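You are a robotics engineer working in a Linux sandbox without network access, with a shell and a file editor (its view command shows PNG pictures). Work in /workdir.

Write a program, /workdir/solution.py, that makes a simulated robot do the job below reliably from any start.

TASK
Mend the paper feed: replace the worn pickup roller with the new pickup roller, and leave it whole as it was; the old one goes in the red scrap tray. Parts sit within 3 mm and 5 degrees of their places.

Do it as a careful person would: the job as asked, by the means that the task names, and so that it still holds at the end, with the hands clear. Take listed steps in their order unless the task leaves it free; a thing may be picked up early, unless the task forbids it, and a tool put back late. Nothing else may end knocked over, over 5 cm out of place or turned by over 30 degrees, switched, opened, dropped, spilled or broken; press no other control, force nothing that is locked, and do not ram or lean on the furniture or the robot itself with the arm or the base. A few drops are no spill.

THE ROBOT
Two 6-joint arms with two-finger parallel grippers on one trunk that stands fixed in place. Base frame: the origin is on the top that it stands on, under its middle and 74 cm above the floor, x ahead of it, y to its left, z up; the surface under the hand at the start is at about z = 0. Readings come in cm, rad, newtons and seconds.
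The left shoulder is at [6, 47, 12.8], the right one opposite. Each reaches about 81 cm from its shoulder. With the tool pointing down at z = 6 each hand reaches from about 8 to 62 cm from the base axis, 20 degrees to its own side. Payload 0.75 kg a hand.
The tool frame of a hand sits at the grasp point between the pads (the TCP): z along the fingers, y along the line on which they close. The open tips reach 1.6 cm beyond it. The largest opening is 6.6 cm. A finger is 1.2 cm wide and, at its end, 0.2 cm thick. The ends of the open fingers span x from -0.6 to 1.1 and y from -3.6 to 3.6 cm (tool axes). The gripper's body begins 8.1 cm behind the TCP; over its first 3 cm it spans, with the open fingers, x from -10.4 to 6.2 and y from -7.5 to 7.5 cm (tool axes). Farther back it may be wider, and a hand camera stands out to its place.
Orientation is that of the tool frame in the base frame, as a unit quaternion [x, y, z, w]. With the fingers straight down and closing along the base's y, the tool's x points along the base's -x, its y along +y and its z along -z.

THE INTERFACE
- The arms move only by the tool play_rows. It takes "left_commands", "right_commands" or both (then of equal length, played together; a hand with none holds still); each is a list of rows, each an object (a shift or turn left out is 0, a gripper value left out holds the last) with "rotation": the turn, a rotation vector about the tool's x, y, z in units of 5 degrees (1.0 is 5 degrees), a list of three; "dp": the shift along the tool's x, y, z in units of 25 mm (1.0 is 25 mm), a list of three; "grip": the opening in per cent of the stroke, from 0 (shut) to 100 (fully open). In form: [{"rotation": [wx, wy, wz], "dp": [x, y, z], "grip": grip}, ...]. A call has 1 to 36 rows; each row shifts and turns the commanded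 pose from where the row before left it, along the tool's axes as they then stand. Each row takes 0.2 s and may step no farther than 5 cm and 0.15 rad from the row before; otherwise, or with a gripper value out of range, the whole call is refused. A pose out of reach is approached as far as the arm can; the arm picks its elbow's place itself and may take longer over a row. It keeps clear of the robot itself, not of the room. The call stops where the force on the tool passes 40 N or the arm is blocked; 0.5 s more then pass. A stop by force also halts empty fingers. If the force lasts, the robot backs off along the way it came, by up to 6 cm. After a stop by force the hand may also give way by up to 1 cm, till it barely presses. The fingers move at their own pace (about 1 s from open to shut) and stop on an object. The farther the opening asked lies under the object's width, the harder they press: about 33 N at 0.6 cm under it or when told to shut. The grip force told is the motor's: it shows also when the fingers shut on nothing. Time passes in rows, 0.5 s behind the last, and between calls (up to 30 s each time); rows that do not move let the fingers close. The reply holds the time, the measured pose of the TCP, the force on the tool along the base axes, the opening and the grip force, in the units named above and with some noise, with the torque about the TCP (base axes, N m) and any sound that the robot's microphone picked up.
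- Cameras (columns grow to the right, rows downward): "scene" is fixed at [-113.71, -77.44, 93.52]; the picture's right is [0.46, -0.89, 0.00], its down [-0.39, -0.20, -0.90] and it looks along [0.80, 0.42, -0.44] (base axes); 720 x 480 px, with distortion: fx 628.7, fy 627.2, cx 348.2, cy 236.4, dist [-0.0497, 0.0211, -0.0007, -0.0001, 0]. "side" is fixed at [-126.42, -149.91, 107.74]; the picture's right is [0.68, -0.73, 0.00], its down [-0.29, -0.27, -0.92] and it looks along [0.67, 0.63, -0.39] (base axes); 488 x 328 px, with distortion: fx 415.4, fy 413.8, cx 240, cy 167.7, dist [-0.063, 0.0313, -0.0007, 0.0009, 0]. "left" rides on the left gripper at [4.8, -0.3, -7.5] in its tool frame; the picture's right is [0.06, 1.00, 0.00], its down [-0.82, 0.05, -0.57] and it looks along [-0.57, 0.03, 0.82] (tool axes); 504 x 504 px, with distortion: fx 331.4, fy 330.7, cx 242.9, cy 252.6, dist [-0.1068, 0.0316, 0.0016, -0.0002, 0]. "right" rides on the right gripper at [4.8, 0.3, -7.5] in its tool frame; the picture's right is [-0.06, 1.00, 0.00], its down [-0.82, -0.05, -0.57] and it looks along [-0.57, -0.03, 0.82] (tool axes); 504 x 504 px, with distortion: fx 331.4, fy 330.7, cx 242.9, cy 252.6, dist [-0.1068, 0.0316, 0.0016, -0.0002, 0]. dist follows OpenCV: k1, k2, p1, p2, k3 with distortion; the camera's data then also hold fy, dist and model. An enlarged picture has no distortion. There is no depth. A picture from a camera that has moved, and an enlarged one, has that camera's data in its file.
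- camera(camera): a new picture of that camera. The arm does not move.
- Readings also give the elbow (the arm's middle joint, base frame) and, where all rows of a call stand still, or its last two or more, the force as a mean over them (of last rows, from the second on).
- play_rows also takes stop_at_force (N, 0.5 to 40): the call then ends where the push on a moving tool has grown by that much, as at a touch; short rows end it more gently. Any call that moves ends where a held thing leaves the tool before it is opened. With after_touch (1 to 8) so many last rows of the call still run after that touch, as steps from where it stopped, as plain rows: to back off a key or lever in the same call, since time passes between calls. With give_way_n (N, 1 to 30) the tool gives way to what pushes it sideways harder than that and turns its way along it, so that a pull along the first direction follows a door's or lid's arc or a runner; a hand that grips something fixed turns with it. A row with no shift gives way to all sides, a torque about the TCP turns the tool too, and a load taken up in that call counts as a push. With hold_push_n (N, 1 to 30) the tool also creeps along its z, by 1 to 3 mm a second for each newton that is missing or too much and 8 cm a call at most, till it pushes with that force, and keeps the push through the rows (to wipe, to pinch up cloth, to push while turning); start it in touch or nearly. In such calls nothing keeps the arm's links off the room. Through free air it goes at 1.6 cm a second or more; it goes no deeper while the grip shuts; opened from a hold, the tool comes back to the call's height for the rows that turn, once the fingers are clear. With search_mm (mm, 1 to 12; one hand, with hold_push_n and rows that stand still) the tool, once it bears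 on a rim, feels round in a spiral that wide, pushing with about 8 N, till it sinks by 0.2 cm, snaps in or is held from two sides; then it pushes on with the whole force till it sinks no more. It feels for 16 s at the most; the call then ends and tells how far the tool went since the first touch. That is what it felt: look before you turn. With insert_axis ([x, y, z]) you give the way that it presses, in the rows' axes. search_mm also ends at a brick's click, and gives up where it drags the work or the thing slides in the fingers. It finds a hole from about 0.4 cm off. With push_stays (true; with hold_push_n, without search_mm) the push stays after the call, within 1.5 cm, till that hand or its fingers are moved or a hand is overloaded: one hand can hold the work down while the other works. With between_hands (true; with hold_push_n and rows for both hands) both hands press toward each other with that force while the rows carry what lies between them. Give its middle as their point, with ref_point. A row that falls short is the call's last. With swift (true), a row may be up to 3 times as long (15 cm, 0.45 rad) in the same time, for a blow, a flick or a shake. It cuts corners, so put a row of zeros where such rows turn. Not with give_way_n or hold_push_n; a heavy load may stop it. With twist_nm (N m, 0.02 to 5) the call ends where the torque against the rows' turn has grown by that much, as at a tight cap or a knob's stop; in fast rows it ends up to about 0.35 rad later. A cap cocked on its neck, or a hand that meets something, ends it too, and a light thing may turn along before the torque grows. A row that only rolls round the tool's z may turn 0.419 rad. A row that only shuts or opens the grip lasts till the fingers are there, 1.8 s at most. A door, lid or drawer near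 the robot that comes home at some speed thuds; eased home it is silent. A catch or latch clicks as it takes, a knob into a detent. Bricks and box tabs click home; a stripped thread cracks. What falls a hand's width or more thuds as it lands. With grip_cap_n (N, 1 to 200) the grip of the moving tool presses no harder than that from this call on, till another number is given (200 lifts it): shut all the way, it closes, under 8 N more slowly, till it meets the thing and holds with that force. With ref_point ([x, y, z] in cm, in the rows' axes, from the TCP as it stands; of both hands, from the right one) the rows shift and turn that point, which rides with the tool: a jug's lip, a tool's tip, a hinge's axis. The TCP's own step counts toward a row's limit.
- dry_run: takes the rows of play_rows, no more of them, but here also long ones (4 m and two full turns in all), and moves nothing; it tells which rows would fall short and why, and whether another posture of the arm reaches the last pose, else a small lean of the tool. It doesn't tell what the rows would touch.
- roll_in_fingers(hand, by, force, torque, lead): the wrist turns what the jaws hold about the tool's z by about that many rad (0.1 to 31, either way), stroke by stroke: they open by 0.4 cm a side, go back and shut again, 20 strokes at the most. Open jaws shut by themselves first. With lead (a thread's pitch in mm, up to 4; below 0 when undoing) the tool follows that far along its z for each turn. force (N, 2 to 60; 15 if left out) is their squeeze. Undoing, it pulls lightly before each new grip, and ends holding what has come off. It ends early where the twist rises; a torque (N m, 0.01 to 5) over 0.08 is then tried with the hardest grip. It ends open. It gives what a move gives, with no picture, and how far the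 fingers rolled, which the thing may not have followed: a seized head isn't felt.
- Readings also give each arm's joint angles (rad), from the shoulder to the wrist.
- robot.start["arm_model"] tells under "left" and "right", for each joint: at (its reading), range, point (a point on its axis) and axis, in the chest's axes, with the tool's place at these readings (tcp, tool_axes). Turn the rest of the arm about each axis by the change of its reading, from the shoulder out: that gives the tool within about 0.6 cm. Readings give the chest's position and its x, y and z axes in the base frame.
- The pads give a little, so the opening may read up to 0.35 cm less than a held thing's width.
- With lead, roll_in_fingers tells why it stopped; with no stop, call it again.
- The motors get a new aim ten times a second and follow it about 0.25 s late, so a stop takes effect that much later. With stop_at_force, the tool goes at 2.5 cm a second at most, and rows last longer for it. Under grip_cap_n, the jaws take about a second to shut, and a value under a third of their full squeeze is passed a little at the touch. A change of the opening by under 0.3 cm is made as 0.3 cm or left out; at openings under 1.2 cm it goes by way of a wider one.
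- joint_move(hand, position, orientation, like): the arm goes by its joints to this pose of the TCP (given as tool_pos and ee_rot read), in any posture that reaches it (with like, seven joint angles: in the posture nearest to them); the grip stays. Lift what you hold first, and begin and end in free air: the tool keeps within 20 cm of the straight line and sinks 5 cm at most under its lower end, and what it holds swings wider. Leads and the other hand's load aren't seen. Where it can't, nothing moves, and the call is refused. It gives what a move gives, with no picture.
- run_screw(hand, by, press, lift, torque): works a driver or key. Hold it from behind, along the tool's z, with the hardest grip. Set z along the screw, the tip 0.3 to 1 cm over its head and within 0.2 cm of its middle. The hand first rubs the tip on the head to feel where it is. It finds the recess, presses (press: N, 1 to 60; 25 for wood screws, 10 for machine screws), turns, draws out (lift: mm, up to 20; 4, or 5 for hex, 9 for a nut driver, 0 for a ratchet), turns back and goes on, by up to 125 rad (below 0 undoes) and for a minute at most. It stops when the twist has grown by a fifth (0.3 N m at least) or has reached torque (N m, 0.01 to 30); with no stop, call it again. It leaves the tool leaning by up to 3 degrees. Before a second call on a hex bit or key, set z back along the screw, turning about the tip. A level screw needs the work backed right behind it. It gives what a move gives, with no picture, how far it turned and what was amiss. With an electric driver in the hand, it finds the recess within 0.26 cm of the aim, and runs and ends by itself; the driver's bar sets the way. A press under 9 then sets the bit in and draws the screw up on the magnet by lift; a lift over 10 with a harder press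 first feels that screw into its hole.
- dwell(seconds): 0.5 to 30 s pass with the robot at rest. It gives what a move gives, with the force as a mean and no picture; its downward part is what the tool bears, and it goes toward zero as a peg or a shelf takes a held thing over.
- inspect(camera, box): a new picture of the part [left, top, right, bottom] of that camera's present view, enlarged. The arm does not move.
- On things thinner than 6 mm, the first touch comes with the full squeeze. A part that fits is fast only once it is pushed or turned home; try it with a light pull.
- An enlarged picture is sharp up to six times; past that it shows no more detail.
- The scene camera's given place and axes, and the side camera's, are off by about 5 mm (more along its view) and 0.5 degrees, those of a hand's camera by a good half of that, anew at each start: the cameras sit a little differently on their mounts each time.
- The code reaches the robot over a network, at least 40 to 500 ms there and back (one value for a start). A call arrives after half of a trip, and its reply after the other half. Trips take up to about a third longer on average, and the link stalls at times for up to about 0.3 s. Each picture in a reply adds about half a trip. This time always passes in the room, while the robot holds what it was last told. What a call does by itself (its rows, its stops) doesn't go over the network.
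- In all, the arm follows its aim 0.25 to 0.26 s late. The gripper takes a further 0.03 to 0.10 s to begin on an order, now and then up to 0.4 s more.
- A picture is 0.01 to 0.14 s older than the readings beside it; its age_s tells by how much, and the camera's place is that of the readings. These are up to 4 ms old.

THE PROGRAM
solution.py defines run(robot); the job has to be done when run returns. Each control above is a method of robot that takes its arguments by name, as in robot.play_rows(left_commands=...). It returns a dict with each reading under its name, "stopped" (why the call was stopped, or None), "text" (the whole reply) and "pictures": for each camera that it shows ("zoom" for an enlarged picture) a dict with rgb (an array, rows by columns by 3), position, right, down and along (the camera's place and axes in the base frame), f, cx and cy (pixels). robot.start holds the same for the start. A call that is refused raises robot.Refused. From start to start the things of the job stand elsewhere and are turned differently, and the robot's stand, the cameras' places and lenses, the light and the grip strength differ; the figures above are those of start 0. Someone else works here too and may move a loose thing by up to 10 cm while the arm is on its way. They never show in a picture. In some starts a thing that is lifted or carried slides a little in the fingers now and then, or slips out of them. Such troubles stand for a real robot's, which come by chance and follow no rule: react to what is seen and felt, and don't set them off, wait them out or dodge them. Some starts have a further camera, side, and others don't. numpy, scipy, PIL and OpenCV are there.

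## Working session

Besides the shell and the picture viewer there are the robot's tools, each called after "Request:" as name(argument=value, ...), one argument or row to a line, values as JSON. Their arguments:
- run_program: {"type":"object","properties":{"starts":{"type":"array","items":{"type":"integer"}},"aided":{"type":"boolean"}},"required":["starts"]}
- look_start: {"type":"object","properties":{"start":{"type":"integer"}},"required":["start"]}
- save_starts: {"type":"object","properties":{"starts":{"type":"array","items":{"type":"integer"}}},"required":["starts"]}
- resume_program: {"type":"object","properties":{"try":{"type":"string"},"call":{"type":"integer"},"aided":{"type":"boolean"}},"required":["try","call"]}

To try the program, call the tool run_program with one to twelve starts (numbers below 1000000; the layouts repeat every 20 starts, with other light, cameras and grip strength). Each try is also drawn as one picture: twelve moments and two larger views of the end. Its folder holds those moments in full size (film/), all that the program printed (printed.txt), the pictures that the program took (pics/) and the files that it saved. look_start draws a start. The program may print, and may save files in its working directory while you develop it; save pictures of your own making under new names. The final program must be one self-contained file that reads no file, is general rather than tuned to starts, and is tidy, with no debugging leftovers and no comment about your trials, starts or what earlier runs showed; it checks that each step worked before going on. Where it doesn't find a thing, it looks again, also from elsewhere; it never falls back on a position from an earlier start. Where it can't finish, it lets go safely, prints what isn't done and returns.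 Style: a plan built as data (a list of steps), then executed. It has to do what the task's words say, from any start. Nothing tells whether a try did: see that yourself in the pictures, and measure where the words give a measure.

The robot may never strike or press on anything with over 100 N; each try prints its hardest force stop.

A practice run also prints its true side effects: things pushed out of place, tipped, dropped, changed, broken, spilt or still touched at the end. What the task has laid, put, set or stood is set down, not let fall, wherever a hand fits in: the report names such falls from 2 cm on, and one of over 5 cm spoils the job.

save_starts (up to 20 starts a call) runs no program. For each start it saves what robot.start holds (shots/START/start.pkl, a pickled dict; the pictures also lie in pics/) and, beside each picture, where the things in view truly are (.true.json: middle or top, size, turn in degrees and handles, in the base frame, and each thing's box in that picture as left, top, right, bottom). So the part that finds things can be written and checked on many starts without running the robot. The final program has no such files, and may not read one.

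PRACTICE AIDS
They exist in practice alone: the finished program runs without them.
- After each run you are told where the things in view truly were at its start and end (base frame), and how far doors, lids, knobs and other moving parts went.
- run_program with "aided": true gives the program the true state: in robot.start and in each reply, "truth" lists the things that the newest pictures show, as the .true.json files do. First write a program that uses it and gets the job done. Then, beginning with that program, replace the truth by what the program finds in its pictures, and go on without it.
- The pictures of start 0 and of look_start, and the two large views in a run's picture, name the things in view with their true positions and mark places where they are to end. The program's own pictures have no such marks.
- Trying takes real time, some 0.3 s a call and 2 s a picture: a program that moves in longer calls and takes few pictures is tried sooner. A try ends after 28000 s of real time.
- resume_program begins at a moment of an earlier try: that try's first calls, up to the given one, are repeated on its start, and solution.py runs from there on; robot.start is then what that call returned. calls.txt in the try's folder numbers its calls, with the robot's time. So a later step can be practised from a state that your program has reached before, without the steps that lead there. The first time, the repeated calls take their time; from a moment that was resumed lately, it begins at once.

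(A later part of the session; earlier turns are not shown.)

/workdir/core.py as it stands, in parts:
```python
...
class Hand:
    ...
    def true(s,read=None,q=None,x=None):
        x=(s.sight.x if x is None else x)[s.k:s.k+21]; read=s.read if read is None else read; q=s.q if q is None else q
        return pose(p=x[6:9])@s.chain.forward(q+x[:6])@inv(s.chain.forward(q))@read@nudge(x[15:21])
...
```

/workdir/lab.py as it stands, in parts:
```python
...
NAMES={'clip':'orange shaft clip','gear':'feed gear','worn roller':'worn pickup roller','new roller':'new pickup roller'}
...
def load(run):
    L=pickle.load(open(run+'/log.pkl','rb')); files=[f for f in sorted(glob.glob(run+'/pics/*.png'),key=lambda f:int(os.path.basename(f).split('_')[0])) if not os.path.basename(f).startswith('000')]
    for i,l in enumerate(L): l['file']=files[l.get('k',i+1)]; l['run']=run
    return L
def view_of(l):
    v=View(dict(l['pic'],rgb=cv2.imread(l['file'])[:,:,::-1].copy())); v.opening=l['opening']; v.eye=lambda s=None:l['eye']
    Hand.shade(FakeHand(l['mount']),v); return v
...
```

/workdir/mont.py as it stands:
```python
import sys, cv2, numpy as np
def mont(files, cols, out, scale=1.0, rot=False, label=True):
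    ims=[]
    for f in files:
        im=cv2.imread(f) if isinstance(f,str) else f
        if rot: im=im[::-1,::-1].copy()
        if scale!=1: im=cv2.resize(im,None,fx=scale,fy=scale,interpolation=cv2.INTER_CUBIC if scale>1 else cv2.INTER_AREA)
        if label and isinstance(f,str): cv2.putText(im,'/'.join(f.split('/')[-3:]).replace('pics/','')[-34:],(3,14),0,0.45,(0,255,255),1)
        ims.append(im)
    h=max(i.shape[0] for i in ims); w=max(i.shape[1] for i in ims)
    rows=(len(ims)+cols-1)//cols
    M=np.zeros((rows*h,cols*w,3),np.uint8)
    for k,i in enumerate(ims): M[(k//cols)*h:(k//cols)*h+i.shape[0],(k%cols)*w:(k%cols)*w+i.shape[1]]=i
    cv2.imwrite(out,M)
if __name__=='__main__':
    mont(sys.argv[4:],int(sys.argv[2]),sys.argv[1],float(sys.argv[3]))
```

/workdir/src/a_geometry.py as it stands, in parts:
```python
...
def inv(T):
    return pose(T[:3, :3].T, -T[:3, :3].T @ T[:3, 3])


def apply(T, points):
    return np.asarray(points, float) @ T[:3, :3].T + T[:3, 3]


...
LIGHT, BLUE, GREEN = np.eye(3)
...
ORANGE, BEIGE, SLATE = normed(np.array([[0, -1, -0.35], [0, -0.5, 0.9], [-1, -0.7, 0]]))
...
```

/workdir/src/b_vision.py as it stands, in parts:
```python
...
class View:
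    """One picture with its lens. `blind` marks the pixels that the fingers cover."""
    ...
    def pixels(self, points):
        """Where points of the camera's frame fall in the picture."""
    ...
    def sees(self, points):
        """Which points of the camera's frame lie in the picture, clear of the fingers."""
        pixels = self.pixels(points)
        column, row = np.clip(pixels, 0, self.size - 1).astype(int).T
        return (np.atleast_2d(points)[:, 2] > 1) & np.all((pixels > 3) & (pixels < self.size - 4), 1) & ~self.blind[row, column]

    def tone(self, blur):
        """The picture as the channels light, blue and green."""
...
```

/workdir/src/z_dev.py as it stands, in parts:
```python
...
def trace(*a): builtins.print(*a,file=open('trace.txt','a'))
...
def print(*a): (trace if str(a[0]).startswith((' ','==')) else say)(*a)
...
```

Request:
run_program(
  starts=[10,11,12,13,14,15,16,17,18,19],
  aided=true,
)

```text
start 10: the program ran to its end; ended at 337 s after 290 calls; force stops 0; side effects: none; picture: runs/013_start10/film.png
truly, at the start (base frame, cm): brake roller middle [24.0, -2.6, 4.4], turned -90.0 degrees; new pickup roller middle [30.9, -2.2, 1.7], turned 136.0 degrees; feed gear middle [24.0, 0.6, 6.9], turned -90.0 degrees; green shaft clip middle [24.0, -2.6, 6.9], turned -90.0 degrees; orange shaft clip middle [24.0, 0.6, 8.5], turned -90.0 degrees; worn pickup roller middle [24.0, 0.6, 4.4], turned -90.0 degrees; red scrap tray top [13.4, 21.8, 0.4], turned -105.0 degrees; leaflet middle [46.9, 9.5, 13.3], turned -97.0 degrees; scrap tray middle [13.4, 21.8, 1.2], turned -105.0 degrees
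truly, at the end (base frame, cm): brake roller middle [24.0, -2.6, 4.4], turned -90.0 degrees; new pickup roller middle [24.0, 0.6, 4.4], turned 136.0 degrees; feed gear middle [24.0, 0.6, 6.9], turned -86.0 degrees; green shaft clip middle [24.0, -2.6, 6.9], turned -90.0 degrees; orange shaft clip middle [24.0, 0.6, 8.5], turned -90.0 degrees; worn pickup roller middle [13.7, 21.5, 2.1], turned -88.0 degrees; red scrap tray top [13.4, 21.9, 0.4], turned -105.0 degrees; scrap tray middle [13.4, 21.9, 1.2], turned -105.0 degrees; leaflet middle [46.9, 9.5, 13.3], turned -97.0 degrees; ream of copy paper middle [55.8, -52.3, 7.5], turned 2.0 degrees; ream of copy paper middle [56.0, -52.0, 2.5], turned -2.0 degrees
#290 cpu 9.994525153000001

start 11: the program ran to its end; ended at 333 s after 261 calls; force stops 0; side effects: none; picture: runs/013_start11/film.png
truly, at the start (base frame, cm): brake roller middle [19.0, -17.6, 4.4], turned -90.0 degrees; new pickup roller middle [12.2, -31.8, 1.7], turned -113.0 degrees; feed gear middle [19.0, -14.4, 6.9], turned -90.0 degrees; green shaft clip middle [19.0, -17.6, 6.9], turned -90.0 degrees; orange shaft clip middle [19.0, -14.4, 8.5], turned -90.0 degrees; worn pickup roller middle [19.0, -14.4, 4.4], turned -90.0 degrees; red scrap tray top [18.8, 5.8, 0.4], turned -77.0 degrees; box of gel pens middle [53.0, 41.0, 1.3], turned -82.0 degrees; leaflet middle [47.8, -6.5, 13.3], turned -80.0 degrees; ream of copy paper middle [50.8, -67.3, 7.5], turned 2.0 degrees; box of label rolls middle [55.0, 80.0, 3.1], turned -97.0 degrees
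truly, at the end (base frame, cm): brake roller middle [19.0, -17.6, 4.4], turned -90.0 degrees; new pickup roller middle [19.0, -14.4, 4.4], turned -114.0 degrees; feed gear middle [19.0, -14.4, 6.9], turned -85.0 degrees; green shaft clip middle [19.0, -17.6, 6.9], turned -90.0 degrees; orange shaft clip middle [19.0, -14.4, 8.5], turned -75.0 degrees; worn pickup roller middle [19.4, 5.5, 2.1], turned -90.0 degrees; red scrap tray top [18.8, 5.9, 0.4], turned -77.0 degrees; box of gel pens middle [53.0, 41.0, 1.3], turned -82.0 degrees; scrap tray middle [18.8, 5.9, 1.2], turned -77.0 degrees; leaflet middle [47.8, -6.5, 13.3], turned -80.0 degrees; ream of copy paper middle [50.8, -67.3, 7.5], turned 2.0 degrees
#261 cpu 8.727006044

start 12: the program ran to its end; ended at 311 s after 266 calls; force stops 0; side effects: none; picture: runs/013_start12/film.png
truly, at the start (base frame, cm): brake roller middle [19.0, -17.6, 4.4], turned -90.0 degrees; new pickup roller middle [27.0, -8.6, 1.7], turned -77.0 degrees; feed gear middle [19.0, -14.4, 6.9], turned -90.0 degrees; green shaft clip middle [19.0, -17.6, 6.9], turned -90.0 degrees; orange shaft clip middle [19.0, -14.4, 8.5], turned -90.0 degrees; worn pickup roller middle [19.0, -14.4, 4.4], turned -90.0 degrees; red scrap tray top [17.6, 3.3, 0.4], turned -68.0 degrees; box of gel pens middle [53.0, 41.0, 1.3], turned -82.0 degrees; leaflet middle [43.8, -9.6, 13.3], turned -85.0 degrees; box of label rolls middle [55.0, 80.0, 3.1], turned -97.0 degrees; ream of copy paper middle [50.8, -67.3, 7.5], turned 2.0 degrees; scrap tray middle [17.6, 3.3, 1.2], turned -68.0 degrees
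truly, at the end (base frame, cm): brake roller middle [19.0, -17.6, 4.4], turned -90.0 degrees; new pickup roller middle [19.0, -14.4, 4.4], turned 11.0 degrees; feed gear middle [19.0, -14.4, 6.9], turned -84.0 degrees; green shaft clip middle [19.0, -17.6, 6.9], turned -90.0 degrees; orange shaft clip middle [19.0, -14.4, 8.5], turned -87.0 degrees; worn pickup roller middle [19.2, 2.6, 2.1], turned -91.0 degrees; red scrap tray top [17.6, 3.4, 0.4], turned -68.0 degrees; leaflet middle [43.8, -9.6, 13.3], turned -85.0 degrees; box of gel pens middle [53.0, 41.0, 1.3], turned -82.0 degrees; scrap tray middle [17.6, 3.4, 1.2], turned -68.0 degrees; ream of copy paper middle [50.8, -67.3, 7.5], turned 2.0 degrees
#266 cpu 9.39288557

start 13: the program ran to its end; ended at 310 s after 262 calls; force stops 0; side effects: none; picture: runs/013_start13/film.png
truly, at the start (base frame, cm): brake roller middle [19.0, -17.6, 4.4], turned -90.0 degrees; new pickup roller middle [28.6, -22.9, 1.7], turned 37.0 degrees; feed gear middle [19.0, -14.4, 6.9], turned -90.0 degrees; green shaft clip middle [19.0, -17.6, 6.9], turned -90.0 degrees; orange shaft clip middle [19.0, -14.4, 8.5], turned -90.0 degrees; worn pickup roller middle [19.0, -14.4, 4.4], turned -90.0 degrees; red scrap tray top [13.8, 7.6, 0.4], turned -66.0 degrees; box of gel pens middle [53.0, 41.0, 1.3], turned -82.0 degrees; leaflet middle [44.1, -16.1, 13.3], turned -89.0 degrees; box of label rolls middle [55.0, 80.0, 3.1], turned -97.0 degrees
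truly, at the end (base frame, cm): brake roller middle [19.0, -17.6, 4.4], turned -90.0 degrees; new pickup roller middle [19.0, -14.4, 4.4], turned 36.0 degrees; feed gear middle [19.0, -14.4, 6.9], turned -101.0 degrees; green shaft clip middle [19.0, -17.6, 6.9], turned -90.0 degrees; orange shaft clip middle [19.0, -14.4, 8.5], turned -91.0 degrees; worn pickup roller middle [14.1, 7.8, 2.1], turned -90.0 degrees; red scrap tray top [13.8, 7.6, 0.4], turned -66.0 degrees; leaflet middle [44.1, -16.1, 13.3], turned -89.0 degrees; box of gel pens middle [53.0, 41.0, 1.3], turned -82.0 degrees; scrap tray middle [13.8, 7.6, 1.2], turned -66.0 degrees; ream of copy paper middle [50.8, -67.3, 7.5], turned 2.0 degrees
#262 cpu 8.693684049

start 14: the program ran to its end; ended at 317 s after 285 calls; force stops 0; side effects: none; picture: runs/013_start14/film.png
truly, at the start (base frame, cm): brake roller middle [29.0, -2.6, 4.4], turned -90.0 degrees; new pickup roller middle [15.5, -14.4, 1.7], turned 112.0 degrees; feed gear middle [29.0, 0.6, 6.9], turned -90.0 degrees; green shaft clip middle [29.0, -2.6, 6.9], turned -90.0 degrees; orange shaft clip middle [29.0, 0.6, 8.5], turned -90.0 degrees; worn pickup roller middle [29.0, 0.6, 4.4], turned -90.0 degrees; red scrap tray top [15.2, 0.2, 0.4], turned 113.0 degrees; scrap tray middle [15.2, 0.2, 1.2], turned 113.0 degrees; leaflet middle [57.7, 14.0, 13.3], turned -102.0 degrees
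truly, at the end (base frame, cm): brake roller middle [29.0, -2.6, 4.4], turned -90.0 degrees; new pickup roller middle [29.0, 0.6, 4.4], turned 112.0 degrees; feed gear middle [29.0, 0.6, 6.9], turned -84.0 degrees; green shaft clip middle [29.0, -2.6, 6.9], turned -90.0 degrees; orange shaft clip middle [29.0, 0.6, 8.5], turned -88.0 degrees; worn pickup roller middle [15.2, 0.1, 2.1], turned -89.0 degrees; red scrap tray top [15.2, 0.2, 0.4], turned 113.0 degrees; leaflet middle [57.7, 14.0, 13.3], turned -102.0 degrees; ream of copy paper middle [60.8, -52.3, 7.5], turned 2.0 degrees; scrap tray middle [15.2, 0.2, 1.2], turned 113.0 degrees
#285 cpu 9.732606322

start 15: the program ran to its end; ended at 453 s after 321 calls; force stops 0; side effects: none; picture: runs/013_start15/film.png
truly, at the start (base frame, cm): brake roller middle [34.0, -7.6, 4.4], turned -90.0 degrees; new pickup roller middle [26.3, -18.3, 1.7], turned -35.0 degrees; feed gear middle [34.0, -4.4, 6.9], turned -90.0 degrees; green shaft clip middle [34.0, -7.6, 6.9], turned -90.0 degrees; orange shaft clip middle [34.0, -4.4, 8.5], turned -90.0 degrees; worn pickup roller middle [34.0, -4.4, 4.4], turned -90.0 degrees; red scrap tray top [28.9, 16.6, 0.4], turned -72.0 degrees; scrap tray middle [28.9, 16.6, 1.2], turned -72.0 degrees; leaflet middle [56.9, 5.5, 13.3], turned -79.0 degrees
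truly, at the end (base frame, cm): brake roller middle [34.0, -7.6, 4.4], turned -90.0 degrees; new pickup roller middle [34.0, -4.4, 4.4], turned -34.0 degrees; feed gear middle [34.0, -4.4, 6.9], turned -87.0 degrees; green shaft clip middle [34.0, -7.6, 6.9], turned -90.0 degrees; orange shaft clip middle [34.0, -4.4, 8.5], turned -90.0 degrees; worn pickup roller middle [28.3, 16.9, 2.1], turned -91.0 degrees; red scrap tray top [28.9, 16.6, 0.4], turned -72.0 degrees; scrap tray middle [28.9, 16.6, 1.2], turned -72.0 degrees
#321 cpu 10.93322196

start 16: the program ran to its end; ended at 315 s after 308 calls; force stops 0; side effects: none; picture: runs/013_start16/film.png
truly, at the start (base frame, cm): brake roller middle [29.0, -7.6, 4.4], turned -90.0 degrees; new pickup roller middle [24.7, -22.4, 1.7], turned -139.0 degrees; feed gear middle [29.0, -4.4, 6.9], turned -90.0 degrees; green shaft clip middle [29.0, -7.6, 6.9], turned -90.0 degrees; orange shaft clip middle [29.0, -4.4, 8.5], turned -90.0 degrees; worn pickup roller middle [29.0, -4.4, 4.4], turned -90.0 degrees; red scrap tray top [23.8, 17.4, 0.4], turned -89.0 degrees; leaflet middle [55.1, 2.8, 13.3], turned -92.0 degrees; scrap tray middle [23.8, 17.4, 1.2], turned -89.0 degrees
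truly, at the end (base frame, cm): brake roller middle [29.0, -7.6, 4.4], turned -90.0 degrees; new pickup roller middle [29.0, -4.4, 4.4], turned -140.0 degrees; feed gear middle [29.0, -4.4, 6.9], turned -84.0 degrees; green shaft clip middle [29.0, -7.6, 6.9], turned -90.0 degrees; orange shaft clip middle [29.0, -4.4, 8.5], turned -90.0 degrees; worn pickup roller middle [23.6, 17.6, 2.1], turned -90.0 degrees; red scrap tray top [23.8, 17.5, 0.4], turned -89.0 degrees; scrap tray middle [23.8, 17.5, 1.2], turned -89.0 degrees
#308 cpu 10.883046277

start 17: the program ran to its end; ended at 314 s after 312 calls; force stops 0; side effects: none; picture: runs/013_start17/film.png
truly, at the start (base frame, cm): brake roller middle [29.0, -12.6, 4.4], turned -90.0 degrees; new pickup roller middle [17.4, -18.8, 1.7], turned -111.0 degrees; feed gear middle [29.0, -9.4, 6.9], turned -90.0 degrees; green shaft clip middle [29.0, -12.6, 6.9], turned -90.0 degrees; orange shaft clip middle [29.0, -9.4, 8.5], turned -90.0 degrees; worn pickup roller middle [29.0, -9.4, 4.4], turned -90.0 degrees; red scrap tray top [34.5, 10.9, 0.4], turned -79.0 degrees; scrap tray middle [34.5, 10.9, 1.2], turned -79.0 degrees; leaflet middle [54.1, -15.9, 13.3], turned -94.0 degrees
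truly, at the end (base frame, cm): brake roller middle [29.0, -12.6, 4.4], turned -90.0 degrees; new pickup roller middle [29.0, -9.4, 4.4], turned -111.0 degrees; feed gear middle [29.0, -9.4, 6.9], turned -86.0 degrees; green shaft clip middle [29.0, -12.6, 6.9], turned -90.0 degrees; orange shaft clip middle [29.0, -9.4, 8.5], turned -91.0 degrees; worn pickup roller middle [34.2, 10.7, 2.1], turned -121.0 degrees; red scrap tray top [34.4, 11.0, 0.4], turned -79.0 degrees; scrap tray middle [34.4, 11.0, 1.2], turned -79.0 degrees; leaflet middle [54.1, -15.9, 13.3], turned -94.0 degrees
#312 cpu 10.807164058

start 18: the program ran to its end; ended at 321 s after 268 calls; force stops 0; side effects: none; picture: runs/013_start18/film.png
truly, at the start (base frame, cm): brake roller middle [34.0, -2.6, 4.4], turned -90.0 degrees; new pickup roller middle [27.8, 5.8, 1.7], turned 88.0 degrees; feed gear middle [34.0, 0.6, 6.9], turned -90.0 degrees; green shaft clip middle [34.0, -2.6, 6.9], turned -90.0 degrees; orange shaft clip middle [34.0, 0.6, 8.5], turned -90.0 degrees; worn pickup roller middle [34.0, 0.6, 4.4], turned -90.0 degrees; red scrap tray top [33.4, 18.3, 0.4], turned -100.0 degrees; scrap tray middle [33.4, 18.3, 1.2], turned -100.0 degrees; leaflet middle [53.1, -11.9, 13.3], turned -95.0 degrees
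truly, at the end (base frame, cm): brake roller middle [34.0, -2.6, 4.4], turned -90.0 degrees; new pickup roller middle [34.0, 0.6, 4.4], turned 27.0 degrees; feed gear middle [34.0, 0.6, 6.9], turned -85.0 degrees; green shaft clip middle [34.0, -2.6, 6.9], turned -90.0 degrees; orange shaft clip middle [34.0, 0.6, 8.5], turned -87.0 degrees; worn pickup roller middle [32.6, 17.5, 2.1], turned -88.0 degrees; red scrap tray top [33.3, 18.3, 0.4], turned -100.0 degrees; scrap tray middle [33.3, 18.3, 1.2], turned -100.0 degrees; leaflet middle [53.1, -11.9, 13.3], turned -95.0 degrees
#268 cpu 8.831407428

start 19: the program ran to its end; ended at 307 s after 326 calls; force stops 0; side effects: none; picture: runs/013_start19/film.png
truly, at the start (base frame, cm): brake roller middle [34.0, 2.4, 4.4], turned -90.0 degrees; new pickup roller middle [30.7, -16.2, 1.7], turned 49.0 degrees; feed gear middle [34.0, 5.6, 6.9], turned -90.0 degrees; green shaft clip middle [34.0, 2.4, 6.9], turned -90.0 degrees; orange shaft clip middle [34.0, 5.6, 8.5], turned -90.0 degrees; worn pickup roller middle [34.0, 5.6, 4.4], turned -90.0 degrees; red scrap tray top [34.9, 29.9, 0.4], turned -123.0 degrees; scrap tray middle [34.9, 29.9, 1.2], turned -123.0 degrees; leaflet middle [61.3, 6.9, 13.3], turned -108.0 degrees
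truly, at the end (base frame, cm): brake roller middle [34.0, 2.4, 4.4], turned -90.0 degrees; new pickup roller middle [34.0, 5.6, 4.4], turned 50.0 degrees; feed gear middle [34.0, 5.6, 6.9], turned -84.0 degrees; green shaft clip middle [34.0, 2.4, 6.9], turned -90.0 degrees; orange shaft clip middle [34.0, 5.6, 8.5], turned -89.0 degrees; worn pickup roller middle [34.3, 29.5, 2.1], turned -86.0 degrees; red scrap tray top [34.8, 30.0, 0.4], turned -123.0 degrees; scrap tray middle [34.8, 30.0, 1.2], turned -123.0 degrees
#326 cpu 11.490751822
```

```bash
cd /workdir && for r in runs/013_*; do echo $r $(grep -c search_mm $r/trace.txt) $(grep -c 'heard' $r/texts.txt) $(grep -o 'heard: [a-z]*' $r/texts.txt | tr '\n' ' ') $(grep -c take_up $r/trace.txt) $(grep -c 'found' $r/trace.txt); done; python3 - <<'E'
import glob,re,numpy as np
for r in sorted(glob.glob('runs/013_*')):
    g=[ [float(x) for x in re.findall(r'-?\d+\.?\d*',l)] for l in open(r+'/trace.txt') if l.startswith('     grasp')]
    print(r[-7:],' | '.join('%.2f %.2f %.2f'%tuple(x[:3]) for x in g))
E
grep -h 'fit.*share' runs/013_*/trace.txt | awk '{n=($3=="worn"||$3=="new")?6:5; print $3,$n}' | sort -k1,1 -k2,2n | awk '{a[$1]=a[$1]" "$2; c[$1]++} END{for(k in a) print k,c[k],substr(a[k],1,100)}'
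```

```text
runs/013_start10 0 2 heard: pop heard: snap 3 6
runs/013_start11 0 2 heard: pop heard: snap 3 6
runs/013_start12 0 2 heard: pop heard: snap 3 7
runs/013_start13 0 2 heard: pop heard: snap 3 6
runs/013_start14 1 2 heard: pop heard: snap 3 6
runs/013_start15 1 2 heard: pop heard: snap 4 8
runs/013_start16 2 2 heard: pop heard: snap 4 8
runs/013_start17 0 2 heard: pop heard: snap 4 8
runs/013_start18 0 2 heard: pop heard: snap 3 6
runs/013_start19 0 2 heard: pop heard: snap 4 8
start10 0.22 -0.01 1.94 | 0.22 -0.00 2.01 | 0.31 -0.02 1.49 | 0.30 -0.02 1.63 | 0.35 0.00 2.66 | 0.35 -0.01 2.68 | 0.18 0.06 2.57 | 0.14 0.06 2.57 | 0.41 0.00 1.76 | 0.40 -0.01 1.76 | 0.19 -0.00 1.88 | 0.21 -0.00 1.90
start11 0.26 0.00 1.98 | 0.25 0.02 2.05 | 0.28 -0.00 1.57 | 0.27 -0.01 1.62 | 0.25 0.02 2.57 | 0.26 0.04 2.62 | 0.29 0.02 2.67 | 0.20 0.03 2.71 | 0.34 0.03 1.71 | 0.34 0.02 1.75 | 0.29 0.03 1.91 | 0.28 0.00 1.89
start12 0.25 -0.01 1.93 | 0.25 -0.01 1.98 | 0.24 -0.01 1.56 | 0.23 -0.03 1.69 | 0.29 -0.04 2.72 | 0.26 -0.07 2.67 | 0.31 0.03 2.57 | 0.34 -0.04 2.52 | 0.11 -0.04 1.71 | 0.12 -0.05 1.74 | 0.17 -0.04 1.94 | 0.15 -0.11 1.88
start13 0.36 -0.02 1.86 | 0.34 -0.05 1.99 | 0.31 -0.06 1.72 | 0.33 -0.04 1.78 | 0.40 -0.02 2.67 | 0.28 -0.04 2.70 | 0.36 -0.07 2.85 | 0.36 -0.05 2.84 | 0.33 -0.04 1.68 | 0.28 -0.01 1.73 | 0.29 -0.06 1.90 | 0.28 -0.08 1.90
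start14 0.31 0.04 1.89 | 0.34 -0.00 1.96 | 0.27 0.01 1.58 | 0.30 0.02 1.63 | 0.41 0.01 2.78 | 0.35 0.04 2.84 | 0.26 0.04 2.71 | 0.30 0.02 2.72 | 0.45 0.05 1.75 | 0.41 0.02 1.76 | 0.27 0.03 2.01 | 0.29 0.05 1.92
start15 0.28 -0.01 1.92 | 0.27 -0.01 1.96 | 0.38 -0.02 1.80 | 0.35 -0.02 1.87 | 0.35 -0.06 2.67 | 0.32 -0.00 2.75 | 0.17 0.13 2.73 | 0.19 0.14 2.76 | 0.20 -0.01 2.72 | 0.23 0.01 2.75 | 0.18 -0.01 1.68 | 0.17 -0.01 1.64 | 0.13 -0.03 1.95 | 0.14 -0.02 1.96
start16 0.25 -0.00 1.82 | 0.22 -0.00 1.87 | 0.05 0.00 1.35 | 0.05 0.02 1.39 | 0.32 -0.00 2.71 | 0.34 -0.02 2.78 | 0.32 0.11 2.79 | 0.31 0.04 2.81 | 0.45 -0.01 2.88 | 0.42 -0.00 2.88 | 0.38 -0.00 1.72 | 0.35 -0.01 1.73 | 0.10 -0.01 1.74 | 0.12 -0.00 1.76
start17 0.25 0.04 1.82 | 0.20 0.05 1.90 | 0.18 0.03 1.50 | 0.15 0.06 1.56 | 0.19 0.04 2.58 | 0.18 0.05 2.52 | 0.21 -0.08 2.46 | 0.19 -0.12 2.45 | 0.14 0.06 2.70 | 0.16 -0.01 2.74 | 0.23 0.04 1.65 | 0.24 0.02 1.69 | 0.23 0.04 2.02 | 0.24 0.05 1.97
start18 0.15 -0.07 2.01 | 0.16 -0.06 2.07 | 0.15 -0.06 1.50 | 0.16 -0.06 1.58 | 0.25 -0.06 2.58 | 0.27 -0.05 2.56 | 0.03 0.02 2.48 | 0.06 -0.07 2.50 | 0.31 -0.07 1.75 | 0.30 -0.08 1.76 | 0.25 -0.06 1.86 | 0.29 -0.08 1.85
start19 0.28 -0.07 2.02 | 0.32 -0.05 2.06 | 0.25 -0.05 1.78 | 0.21 -0.07 1.81 | -0.09 -0.02 2.29 | -0.04 -0.07 2.26 | 0.23 0.02 2.63 | 0.22 0.03 2.64 | 0.31 -0.05 2.92 | 0.37 -0.05 2.93 | 0.26 -0.07 1.72 | 0.26 -0.11 1.71 | 0.22 -0.06 2.03 | 0.20 -0.06 2.00
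other 16  0.95 0.95 0.97 0.98 0.99 1.00 1.00 1.00 1.00 1.00 1.00 1.00 1.00 1.00 1.00 1.00
clip 101  0.00 0.94 0.96 0.96 0.96 0.96 0.97 0.97 0.98 0.98 0.98 0.98 0.98 0.99 0.99 0.99 0.99 0.99 0.99 0.99
new 58  0.60 0.61 0.62 0.63 0.63 0.63 0.64 0.64 0.64 0.64 0.65 0.65 0.66 0.66 0.66 0.66 0.66 0.67 0.67 0.67
gear 90  0.72 0.74 0.75 0.75 0.75 0.76 0.77 0.77 0.78 0.78 0.78 0.79 0.79 0.81 0.83 0.84 0.84 0.85 0.85 0.85
feed 132  0.89 0.92 0.92 0.92 0.93 0.93 0.93 0.93 0.93 0.93 0.93 0.93 0.93 0.93 0.93 0.93 0.93 0.93 0.94 0.94
worn 58  0.67 0.72 0.76 0.76 0.79 0.79 0.80 0.83 0.84 0.85 0.85 0.85 0.87 0.87 0.87 0.87 0.88 0.90 0.91 0.91
```

```bash
cd /workdir && cat > t14.py <<'E'
from lab import *
import json
rows={}
def add(k,v): rows.setdefault(k,[]).append(v)
for run in sorted(glob.glob('runs/01[0-3]_*')):
    try: L=load(run)
    except Exception as e: continue
    for l in L:
        if 'zoom' in l['file'] or not l['truth']: continue
        v=view_of(l); t=v.tone(1.0)
        tab=np.median(t[:200][~v.blind[:200]],0); add('table',tab)
        for n,key in (('orange shaft clip',ORANGE),('green shaft clip',GREEN),('new pickup roller',BLUE),('worn pickup roller',BLUE),('feed gear',LIGHT),('scrap tray',-GREEN),('leaflet',LIGHT)):
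            o=l['truth'].get(n)
            if not o: continue
            w=l['where'].get({b:a for a,b in NAMES.items()}.get(n))
            if n=='worn pickup roller' and w=='shaft': continue
            a,b,c,d=o['box']
            if min(a,b)<2 or max(c,d)>501 and n!='leaflet': continue
            if v.blind[b:d,a:c].mean()>0.3: continue
            p=t[b:d,a:c].reshape(-1,3); s=p@key; lo,hi=np.percentile(s,[80,92] if 'roller' in n else [60,85]); add(n,np.r_[np.median(p[(s>=lo)&(s<=hi)],0),tab])
for k,r in rows.items():
    r=np.array(r); print(k,len(r))
    if r.shape[1]>3: r=np.c_[r[:,:3],r[:,0]/r[:,3],r[:,1:3]-r[:,4:]]
    print(np.percentile(r,[0,3,50,97,100],axis=0).T)
E
python3 t14.py
```

```text
Traceback (most recent call last):
  File "/workdir/t14.py", line 17, in <module>
    a,b,c,d=o['box']
            ~^^^^^^^
KeyError: 'box'
```

```bash
cd /workdir && python3 - <<'E'
from lab import *
L=load('runs/013_start12'); print(L[1]['truth'])
E
sed -i "s/            if not o: continue/            if not o or 'box' not in o: continue/" t14.py; python3 t14.py
```

```text
{'brake roller': {'name': 'brake roller', 'centre': [19.0, -17.6, 4.4], 'size': [3.0, 3.0, 3.4], 'yaw': -90.0, 'tilt': 0, 'foot_top_z': [2.7, 6.1]}, 'new pickup roller': {'name': 'new pickup roller', 'centre': [27.0, -8.6, 1.7], 'size': [2.9, 2.9, 3.4], 'yaw': -77.0, 'tilt': 0, 'foot_top_z': [0.0, 3.4]}, 'feed gear': {'name': 'feed gear', 'centre': [19.0, -14.4, 6.9], 'size': [3.9, 3.9, 1.6], 'yaw': -90.0, 'tilt': 0, 'foot_top_z': [6.1, 7.7]}, 'green shaft clip': {'name': 'green shaft clip', 'centre': [19.0, -17.6, 6.9], 'size': [1.6, 1.6, 1.4], 'yaw': -90.0, 'tilt': 0, 'foot_top_z': [6.2, 7.6]}, 'orange shaft clip': {'name': 'orange shaft clip', 'centre': [19.0, -14.4, 8.5], 'size': [1.6, 1.6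, 1.4], 'yaw': -90.0, 'tilt': 0, 'foot_top_z': [7.8, 9.2]}, 'worn pickup roller': {'name': 'worn pickup roller', 'centre': [19.0, -14.4, 4.4], 'size': [3.0, 3.0, 3.4], 'yaw': -90.0, 'tilt': 0, 'foot_top_z': [2.7, 6.1]}, 'red scrap tray': {'name': 'red scrap tray', 'top': [17.6, 3.3, 0.4], 'size': [12.0, 9.0], 'yaw': -68.0}, 'scrap tray': {'name': 'scrap tray', 'centre': [17.6, 3.3, 1.2], 'size': [13.0, 10.0, 2.4], 'yaw': -68.0, 'tilt': 0, 'foot_top_z': [0.0, 2.4]}, 'leaflet': {'name': 'leaflet', 'centre': [43.8, -9.6, 13.3], 'size': [42.0, 19.3, 26.5], 'yaw': -85.0, 'tilt': 0, 'foot_top_z': [0.0, 26.5]}}
table 446
[[ 0.609  0.767  0.965  1.263  1.442]
 [-0.833 -0.053  0.206  0.314  0.368]
 [-0.439 -0.061  0.029  0.075  0.089]]
```

```bash
cd /workdir && cat > t14.py <<'E'
from lab import *
import json
rows={}
def add(k,v): rows.setdefault(k,[]).append(v)
for run in sorted(glob.glob('runs/01[0-3]_*')):
    try: L=load(run)
    except Exception as e: continue
    f0=next((l['truth']['brake roller']['centre'] for l in L if 'brake roller' in l['truth']),None)
    for l in L[5:]:
        if 'zoom' in l['file'] or not l['truth']: continue
        v=view_of(l); t=v.tone(1.0); off=np.r_[l['feed'][:2,3]-np.array(f0[:2])-[0,3.16],0]
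        tab=np.median(t[~v.blind],0); 
        for n,k,r,dz in (('orange shaft clip','orange',0.4,.7),('green shaft clip','green',0.4,.7),('new pickup roller','hub',.75,1.7),('worn pickup roller','hub',.75,1.7),('new pickup roller','tyre new',1.25,1.55),('worn pickup roller','tyre worn',1.25,1.55),('feed gear','gear hub',.6,.8),('feed gear','gear web',1.3,-.2),('scrap tray','tray',3,-.8),('new pickup roller','table',4,-1.7)):
            o=l['truth'].get(n)
            if not o: continue
            w=l['where'].get({b:a for a,b in NAMES.items()}.get(n))
            if 'roller' in n and w in('shaft','hand') : continue
            a=np.arange(24)*np.pi/12; P=apply(inv(l['eye']),np.array(o['centre'])+off+np.c_[r*np.cos(a),r*np.sin(a),0*a+dz])
            if v.sees(P).mean()<.9: continue
            u=v.pixels(P[v.sees(P)]).astype(int); add(k,np.median(t[u[:,1],u[:,0]],0))
for s in range(20):
  for c in ('left','right'):
    f=f'shots/{s}/pics/000_{c}'; v=View(pickle.load(open(f'shots/{s}/start.pkl','rb'))['pictures'][c]); t=v.tone(1.)
    T={o['name']:o for o in json.load(open(f+'.true.json'))['things']}
    if 'leaflet' in T and 'box' in T['leaflet']:
        a,b,c,d=T['leaflet']['box']; p=t[max(b,0):d,max(a,0):c].reshape(-1,3)
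        if len(p)>20000:
            lo,hi=np.percentile(p[:,0],[70,90]); w=np.median(p[(p[:,0]>=lo)&(p[:,0]<=hi)],0); tab=np.median(t[:150].reshape(-1,3),0); add('leaflet',np.r_[w,w[0]/tab[0],w[1]-tab[1]]); add('table0',tab)
for k,r in rows.items():
    r=np.array(r); print(k,len(r), *np.percentile(r,[0,5,50,95,100],axis=0).T.round(2))
E
python3 t14.py
```

```text
orange 277 [0.44 0.57 1.11 1.4  1.53] [-1.73 -1.6  -1.3  -0.95  0.29] [-0.21 -0.18 -0.12  0.03  0.09]
green 230 [0.19 0.5  0.79 0.99 1.13] [-1.28 -0.04  0.12  0.21  0.64] [-0.2   0.04  0.8   0.86  0.9 ]
gear hub 218 [0.75 0.83 1.23 1.85 1.97] [-1.58 -1.46 -0.22 -0.07  0.21] [-0.2  -0.17  0.05  0.1   0.11]
gear web 214 [0.74 0.88 1.15 1.47 1.61] [-0.34 -0.32 -0.22 -0.11  0.23] [0.01 0.02 0.06 0.1  0.12]
tray 145 [0.52 0.56 0.75 0.95 1.15] [-1.4  -1.37 -1.19 -0.91 -0.18] [-0.79 -0.75 -0.64 -0.49  0.1 ]
hub 204 [0.36 0.69 0.86 1.15 1.43] [-1.29 -0.11  0.73  0.86  0.93] [-0.73 -0.19 -0.15 -0.    0.07]
tyre worn 135 [0.54 0.66 1.06 1.38 1.77] [-1.19 -0.64 -0.24 -0.    0.3 ] [-0.7  -0.24  0.01  0.09  0.11]
tyre new 63 [0.4  0.49 0.67 0.95 1.04] [-0.1  -0.08  0.08  0.29  0.42] [-0.09 -0.05 -0.    0.04  0.07]
table 53 [0.3  0.74 0.95 1.15 1.37] [-0.08  0.12  0.21  0.32  0.34] [-0.02 -0.01  0.03  0.07  0.1 ]
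leaflet 36 [1.2  1.29 1.51 1.77 1.81] [-0.29 -0.24 -0.17 -0.08 -0.04] [-0.    0.02  0.05  0.08  0.09] [1.09 1.4  1.49 1.64 1.69] [-0.41 -0.41 -0.39 -0.34 -0.32]
table0 36 [0.84 0.89 1.02 1.23 1.28] [0.11 0.12 0.23 0.32 0.34] [-0.01  0.    0.03  0.06  0.09]
```

```bash
cd /workdir && grep -h search_mm runs/013_start14/trace.txt | grep -o "\['stopped.*" ; grep -h -B1 'heard' runs/013_start14/texts.txt | grep -o '.\{60\}heard.*' ; for r in runs/013_*; do grep 'fit clip' $r/trace.txt | tail -2 | awk '{print $0}' | sed 's/.*moved//; s/\].*true/] /; s/tilt.*//' | tr '\n' ' '; echo; done; grep -A24 'fit clip' runs/013_start14/trace.txt | tail -40 | cut -c1-150 | tail -28
```

```text
['stopped', 'text', 'time', 'left_tool_pos', 'left_ee_rot', 'left_force', 'left_mean force', 'left_ft_torque', 'left_grip_width', 'left_grip_force', 'left_joint angles', 'left_elbow', 'right_tool_pos', 'right_ee_rot', 'right_force', 'right_mean force', 'right_ft_torque', 'right_grip_width', 'right_grip_force', 'right_joint angles', 'right_elbow', "left joints allow a turn about the tool's z of", 'the left tool went since the first touch', 'chest position', 'chest axes', 'truth', 'pictures'])
axes: [[1.0, 0.0, 0.0], [0.0, 1.0, 0.0], [0.0, 0.0, 1.0]] | heard: pop
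[1.0, 0.0, 0.0001], [0.0, 1.0, 0.0], [-0.0001, 0.0, 1.0]] | heard: snap
 [-0.    0.02  0.09]  [24.0, 0.6, 8.6]   [ 0.02  0.01 -0.04]  [24.0, 0.6, 8.5]  
 [-0.01  0.04  0.1 ]  [19.0, -14.4, 8.6]   [-0.02  0.02 -0.04]  [19.0, -14.4, 8.5]  
 [-0.    0.03  0.1 ]  [19.0, -14.4, 8.6]   [-0.01 -0.   -0.01]  [19.0, -14.4, 8.5]  
 [-0.02  0.02  0.1 ]  [19.0, -14.4, 8.6]   [-0.02 -0.    0.01]  [19.0, -14.4, 8.5]  
 [0.01 0.01 0.06]  [29.0, 0.6, 8.6]   [ 0.02  0.02 -0.05]  [29.0, 0.6, 8.5]  
 [-0.04  0.01  0.07]  [34.0, -4.4, 8.6]   [-0.02  0.   -0.03]  [34.0, -4.4, 8.5]  
 [-0.04 -0.01  0.08]  [29.0, -4.4, 8.6]   [-0.02 -0.   -0.01]  [29.0, -4.4, 8.5]  
 [-0.04 -0.01  0.04]  [29.0, -9.4, 8.6]   [-0.03  0.02 -0.03]  [29.0, -9.4, 8.5]  
 [0.01 0.01 0.09]  [34.0, 0.6, 8.6]   [ 0.01  0.01 -0.01]  [34.0, 0.6, 8.5]  
 [0.   0.03 0.06]  [34.0, 5.6, 8.6]   [ 0.01  0.02 -0.03]  [34.0, 5.6, 8.5]  
  #250 282.5 l n2 [-0.8   0.02 14.04]  lag [-0.73  0.25 -0.63] F [-2.8  4.3 -2.8] w 0.0   
  - descend
  #251 283.4 l n1 [-0.48 -0.31 14.12]  lag [-0.89  0.14  0.08] F [-0.6  1.3  1.1] w 0.0   
  #252 284.2 l n1 [-0.17 -0.5  13.97]  lag [-0.86 -0.03  0.58] F [ 0.2 -2.   2.6] w 0.0   
  #253 285.1 l n1 [-0.14 -0.39 13.29]  lag [-0.93 -0.01  0.48] F [ 0.4 -2.   1.7] w 0.0   
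  #254 286.0 l n1 [-0.06 -0.26 12.7 ]  lag [-0.93  0.1   0.29] F [-2.2  6.  -1.1] w 0.0   
  #255 286.8 l n1 [-0.   -0.38 12.68]  lag [-0.91  0.03  0.68] F [ 0.2 -1.9  2.7] w 0.0   
  #256 287.7 l n1 [ 0.17 -0.36 12.34]  lag [-0.74  0.05  0.73] F [ 1.1 -1.   3.1] w 0.0   
  #257 288.6 l n1 [ 0.12 -0.28 11.74]  lag [-0.68  0.12  0.53] F [ 1.5 -2.8  3.1] w 0.0   
  #258 289.4 l n1 [ 0.09 -0.27 11.35]  lag [-0.64  0.17  0.54] F [ 1.8 -2.4  3.1] w 0.0   
  - press
  #259 290.3 l n1 [ 0.13 -0.28 11.28]  lag [-0.6   0.16  0.62] F [ 0.1 -0.7  2.2] w 0.0   
  #260 291.1 l n1 [ 0.11 -0.31 11.07]  lag [-0.62  0.14  0.56] F [ 1.9 -2.5  2.7] w 0.0   
  #261 292.0 l n1 [ 0.1  -0.3  10.96]  lag [-0.63  0.15  0.6 ] F [ 2.6 -2.6  6.6] w 0.0   
  #262 292.8 l n1 [ 0.12 -0.32 10.94]  lag [-0.61  0.13  0.73] F [ 2.6 -3.7 10.5] w 0.0   
  #263 293.7 l n1 [ 0.12 -0.31 10.94]  lag [-0.61  0.14  0.88] F [ 3.5 -6.  12.2] w 0.0   
  #264 294.6 l n1 [ 0.13 -0.3  10.92]  lag [-0.6   0.15  1.02] F [ 3.1 -4.4 13.5] w 0.0   
  #265 295.4 l n1 [ 0.13 -0.3  10.91]  lag [-0.59  0.15  1.16] F [ 2.3 -4.6 13.3] w 0.0   
  #266 296.3 l n1 [ 0.13 -0.3  10.91]  lag [-0.59  0.15  1.31] F [ 0.8  0.5 12.2] w 0.0   
  #267 297.1 l n1 [ 0.17 -0.31 10.82]  lag [-0.55  0.14  1.36] F [ 1.2 -1.6 14.4] w 0.0  ['snap'] 
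  #268 298.0 l n1 [ 0.17 -0.31 10.82]  lag [-0.55  0.14  1.51] F [ 0.4 -1.  17.1] w 0.0   
  #269 298.8 l n1 [ 0.17 -0.3  10.81]  lag [-0.55  0.15  1.66] F [ 1.  -0.9 17.4] w 0.0   
--
  #284 fit clip share 0.99 moved [ 0.02  0.02 -0.05] [ 0.09 -0.2  -0.  ] world [29.02  0.62  8.45] tilt 0.2 true [29.0, 0.6, 8.5] tilt 0 yaw -88.0
======= take the hands away
 -- travel left
  #285 317.2 l n20 [-3.88 33.76 26.97]  lag [-0.11 -0.32  0.96] F [ 3.8 -3.3  2.6] w 3.0   
SAY cpu 9.732606322
```

```bash
cd /workdir && python3 - <<'E'
import glob,re,numpy as np
for r in sorted(glob.glob('runs/013_*')):
    out=[];prev=''
    for l in open(r+'/trace.txt'):
        if 'search_mm' in l: out.append('S'+('!' if 'stopped in' in l else ''))
        elif 'lag [' in l and 'travel' in prev:
            g=[float(x) for x in re.search(r'lag \[(.*?)\]',l).group(1).split()]; out.append('%.1f'%np.hypot(*g[:2]))
        prev=l
    print(r[-7:],*out)
E
grep -B2 -A6 search_mm runs/013_start14/trace.txt | cut -c1-200
```

```text
start10 0.0 0.1 0.2 0.2 0.1 0.3 0.4 0.3 0.2 0.1 0.0 0.3 0.2 0.4
start11 0.0 0.3 0.2 0.2 0.4 0.4 0.1 0.5 0.4 0.5 0.2 0.4 0.4
start12 0.0 0.3 0.2 0.3 0.3 0.2 0.3 0.3 0.5 0.2 0.3 0.2 0.3 0.2
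start13 0.1 0.3 0.2 0.2 0.3 0.1 0.4 0.3 0.3 0.3 0.3 0.5
start14 0.1 0.1 0.1 0.2 0.1 0.2 0.2 0.2 0.1 0.1 0.1 0.2 0.2 0.2 0.4 0.2 S 0.3
start15 0.1 0.1 0.1 0.2 0.1 0.3 0.1 0.1 0.2 0.3 0.1 0.3 S! 0.2 0.0 0.1
start16 0.1 0.2 0.2 0.2 0.2 0.3 0.1 0.3 0.2 0.2 0.1 0.3 0.2 0.2 0.1 S! 0.1 S! 0.1 0.2
start17 0.1 0.0 0.1 0.1 0.3 0.2 0.3 0.1 0.2 0.0 0.1 0.2 0.2 0.2 0.2
start18 0.1 0.1 0.2 0.2 0.2 0.2 0.0 0.0 0.1 0.2 0.1 0.2
start19 0.3 0.1 0.1 0.2 0.1 0.2 0.2 0.2 0.2 0.1 0.3 0.1 0.4 0.2 0.1 0.4
  #235 251.9 l n1 [-0.03 -0.3   9.85] part [ 0.02 -0.02  7.93] lag [ 0.05 -0.03  0.42] F [ 2.1 -5.3 10. ] w 1.5   
  #236 252.7 l n1 [-0.03 -0.3   9.85] part [ 0.02 -0.02  7.93] lag [ 0.05 -0.03  0.1 ] F [-0.1 -1.5  4.9] w 1.5   
  #237 270.0 l n3 [-0.11 -0.26  9.86] part [-0.03 -0.01  7.93] lag [-0.02  0.02  0.11] F [ 4.6 -6.3 -8.7] w 1.5   ({'hold_push_n': 5, 'search_mm': 3}, "0.0, 1.899, -0.059, 1.663, 0.623]\nright_elbow: 
  - press
  - press
  #238 270.8 l n1 [-0.11 -0.26  9.86] part [-0.03 -0.01  7.93] lag [0.   0.   0.25] F [ 4.9 -8.1 -2.8] w 1.5   
  #239 271.7 l n1 [-0.1  -0.25  9.86] part [-0.03 -0.01  7.93] lag [0.  0.  0.5] F [  6.9 -10.6   1.2] w 1.5   
  #240 272.5 l n1 [-0.1  -0.27  9.84] part [-0.02 -0.02  7.91] lag [ 0.01 -0.01  0.73] F [  7.5 -12.    6.5] w 1.5   
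  #241 273.4 l n1 [-0.1  -0.27  9.83] part [-0.02 -0.02  7.9 ] lag [ 0.01 -0.01  0.97] F [ 5.3 -8.2  7.1] w 1.5   
```

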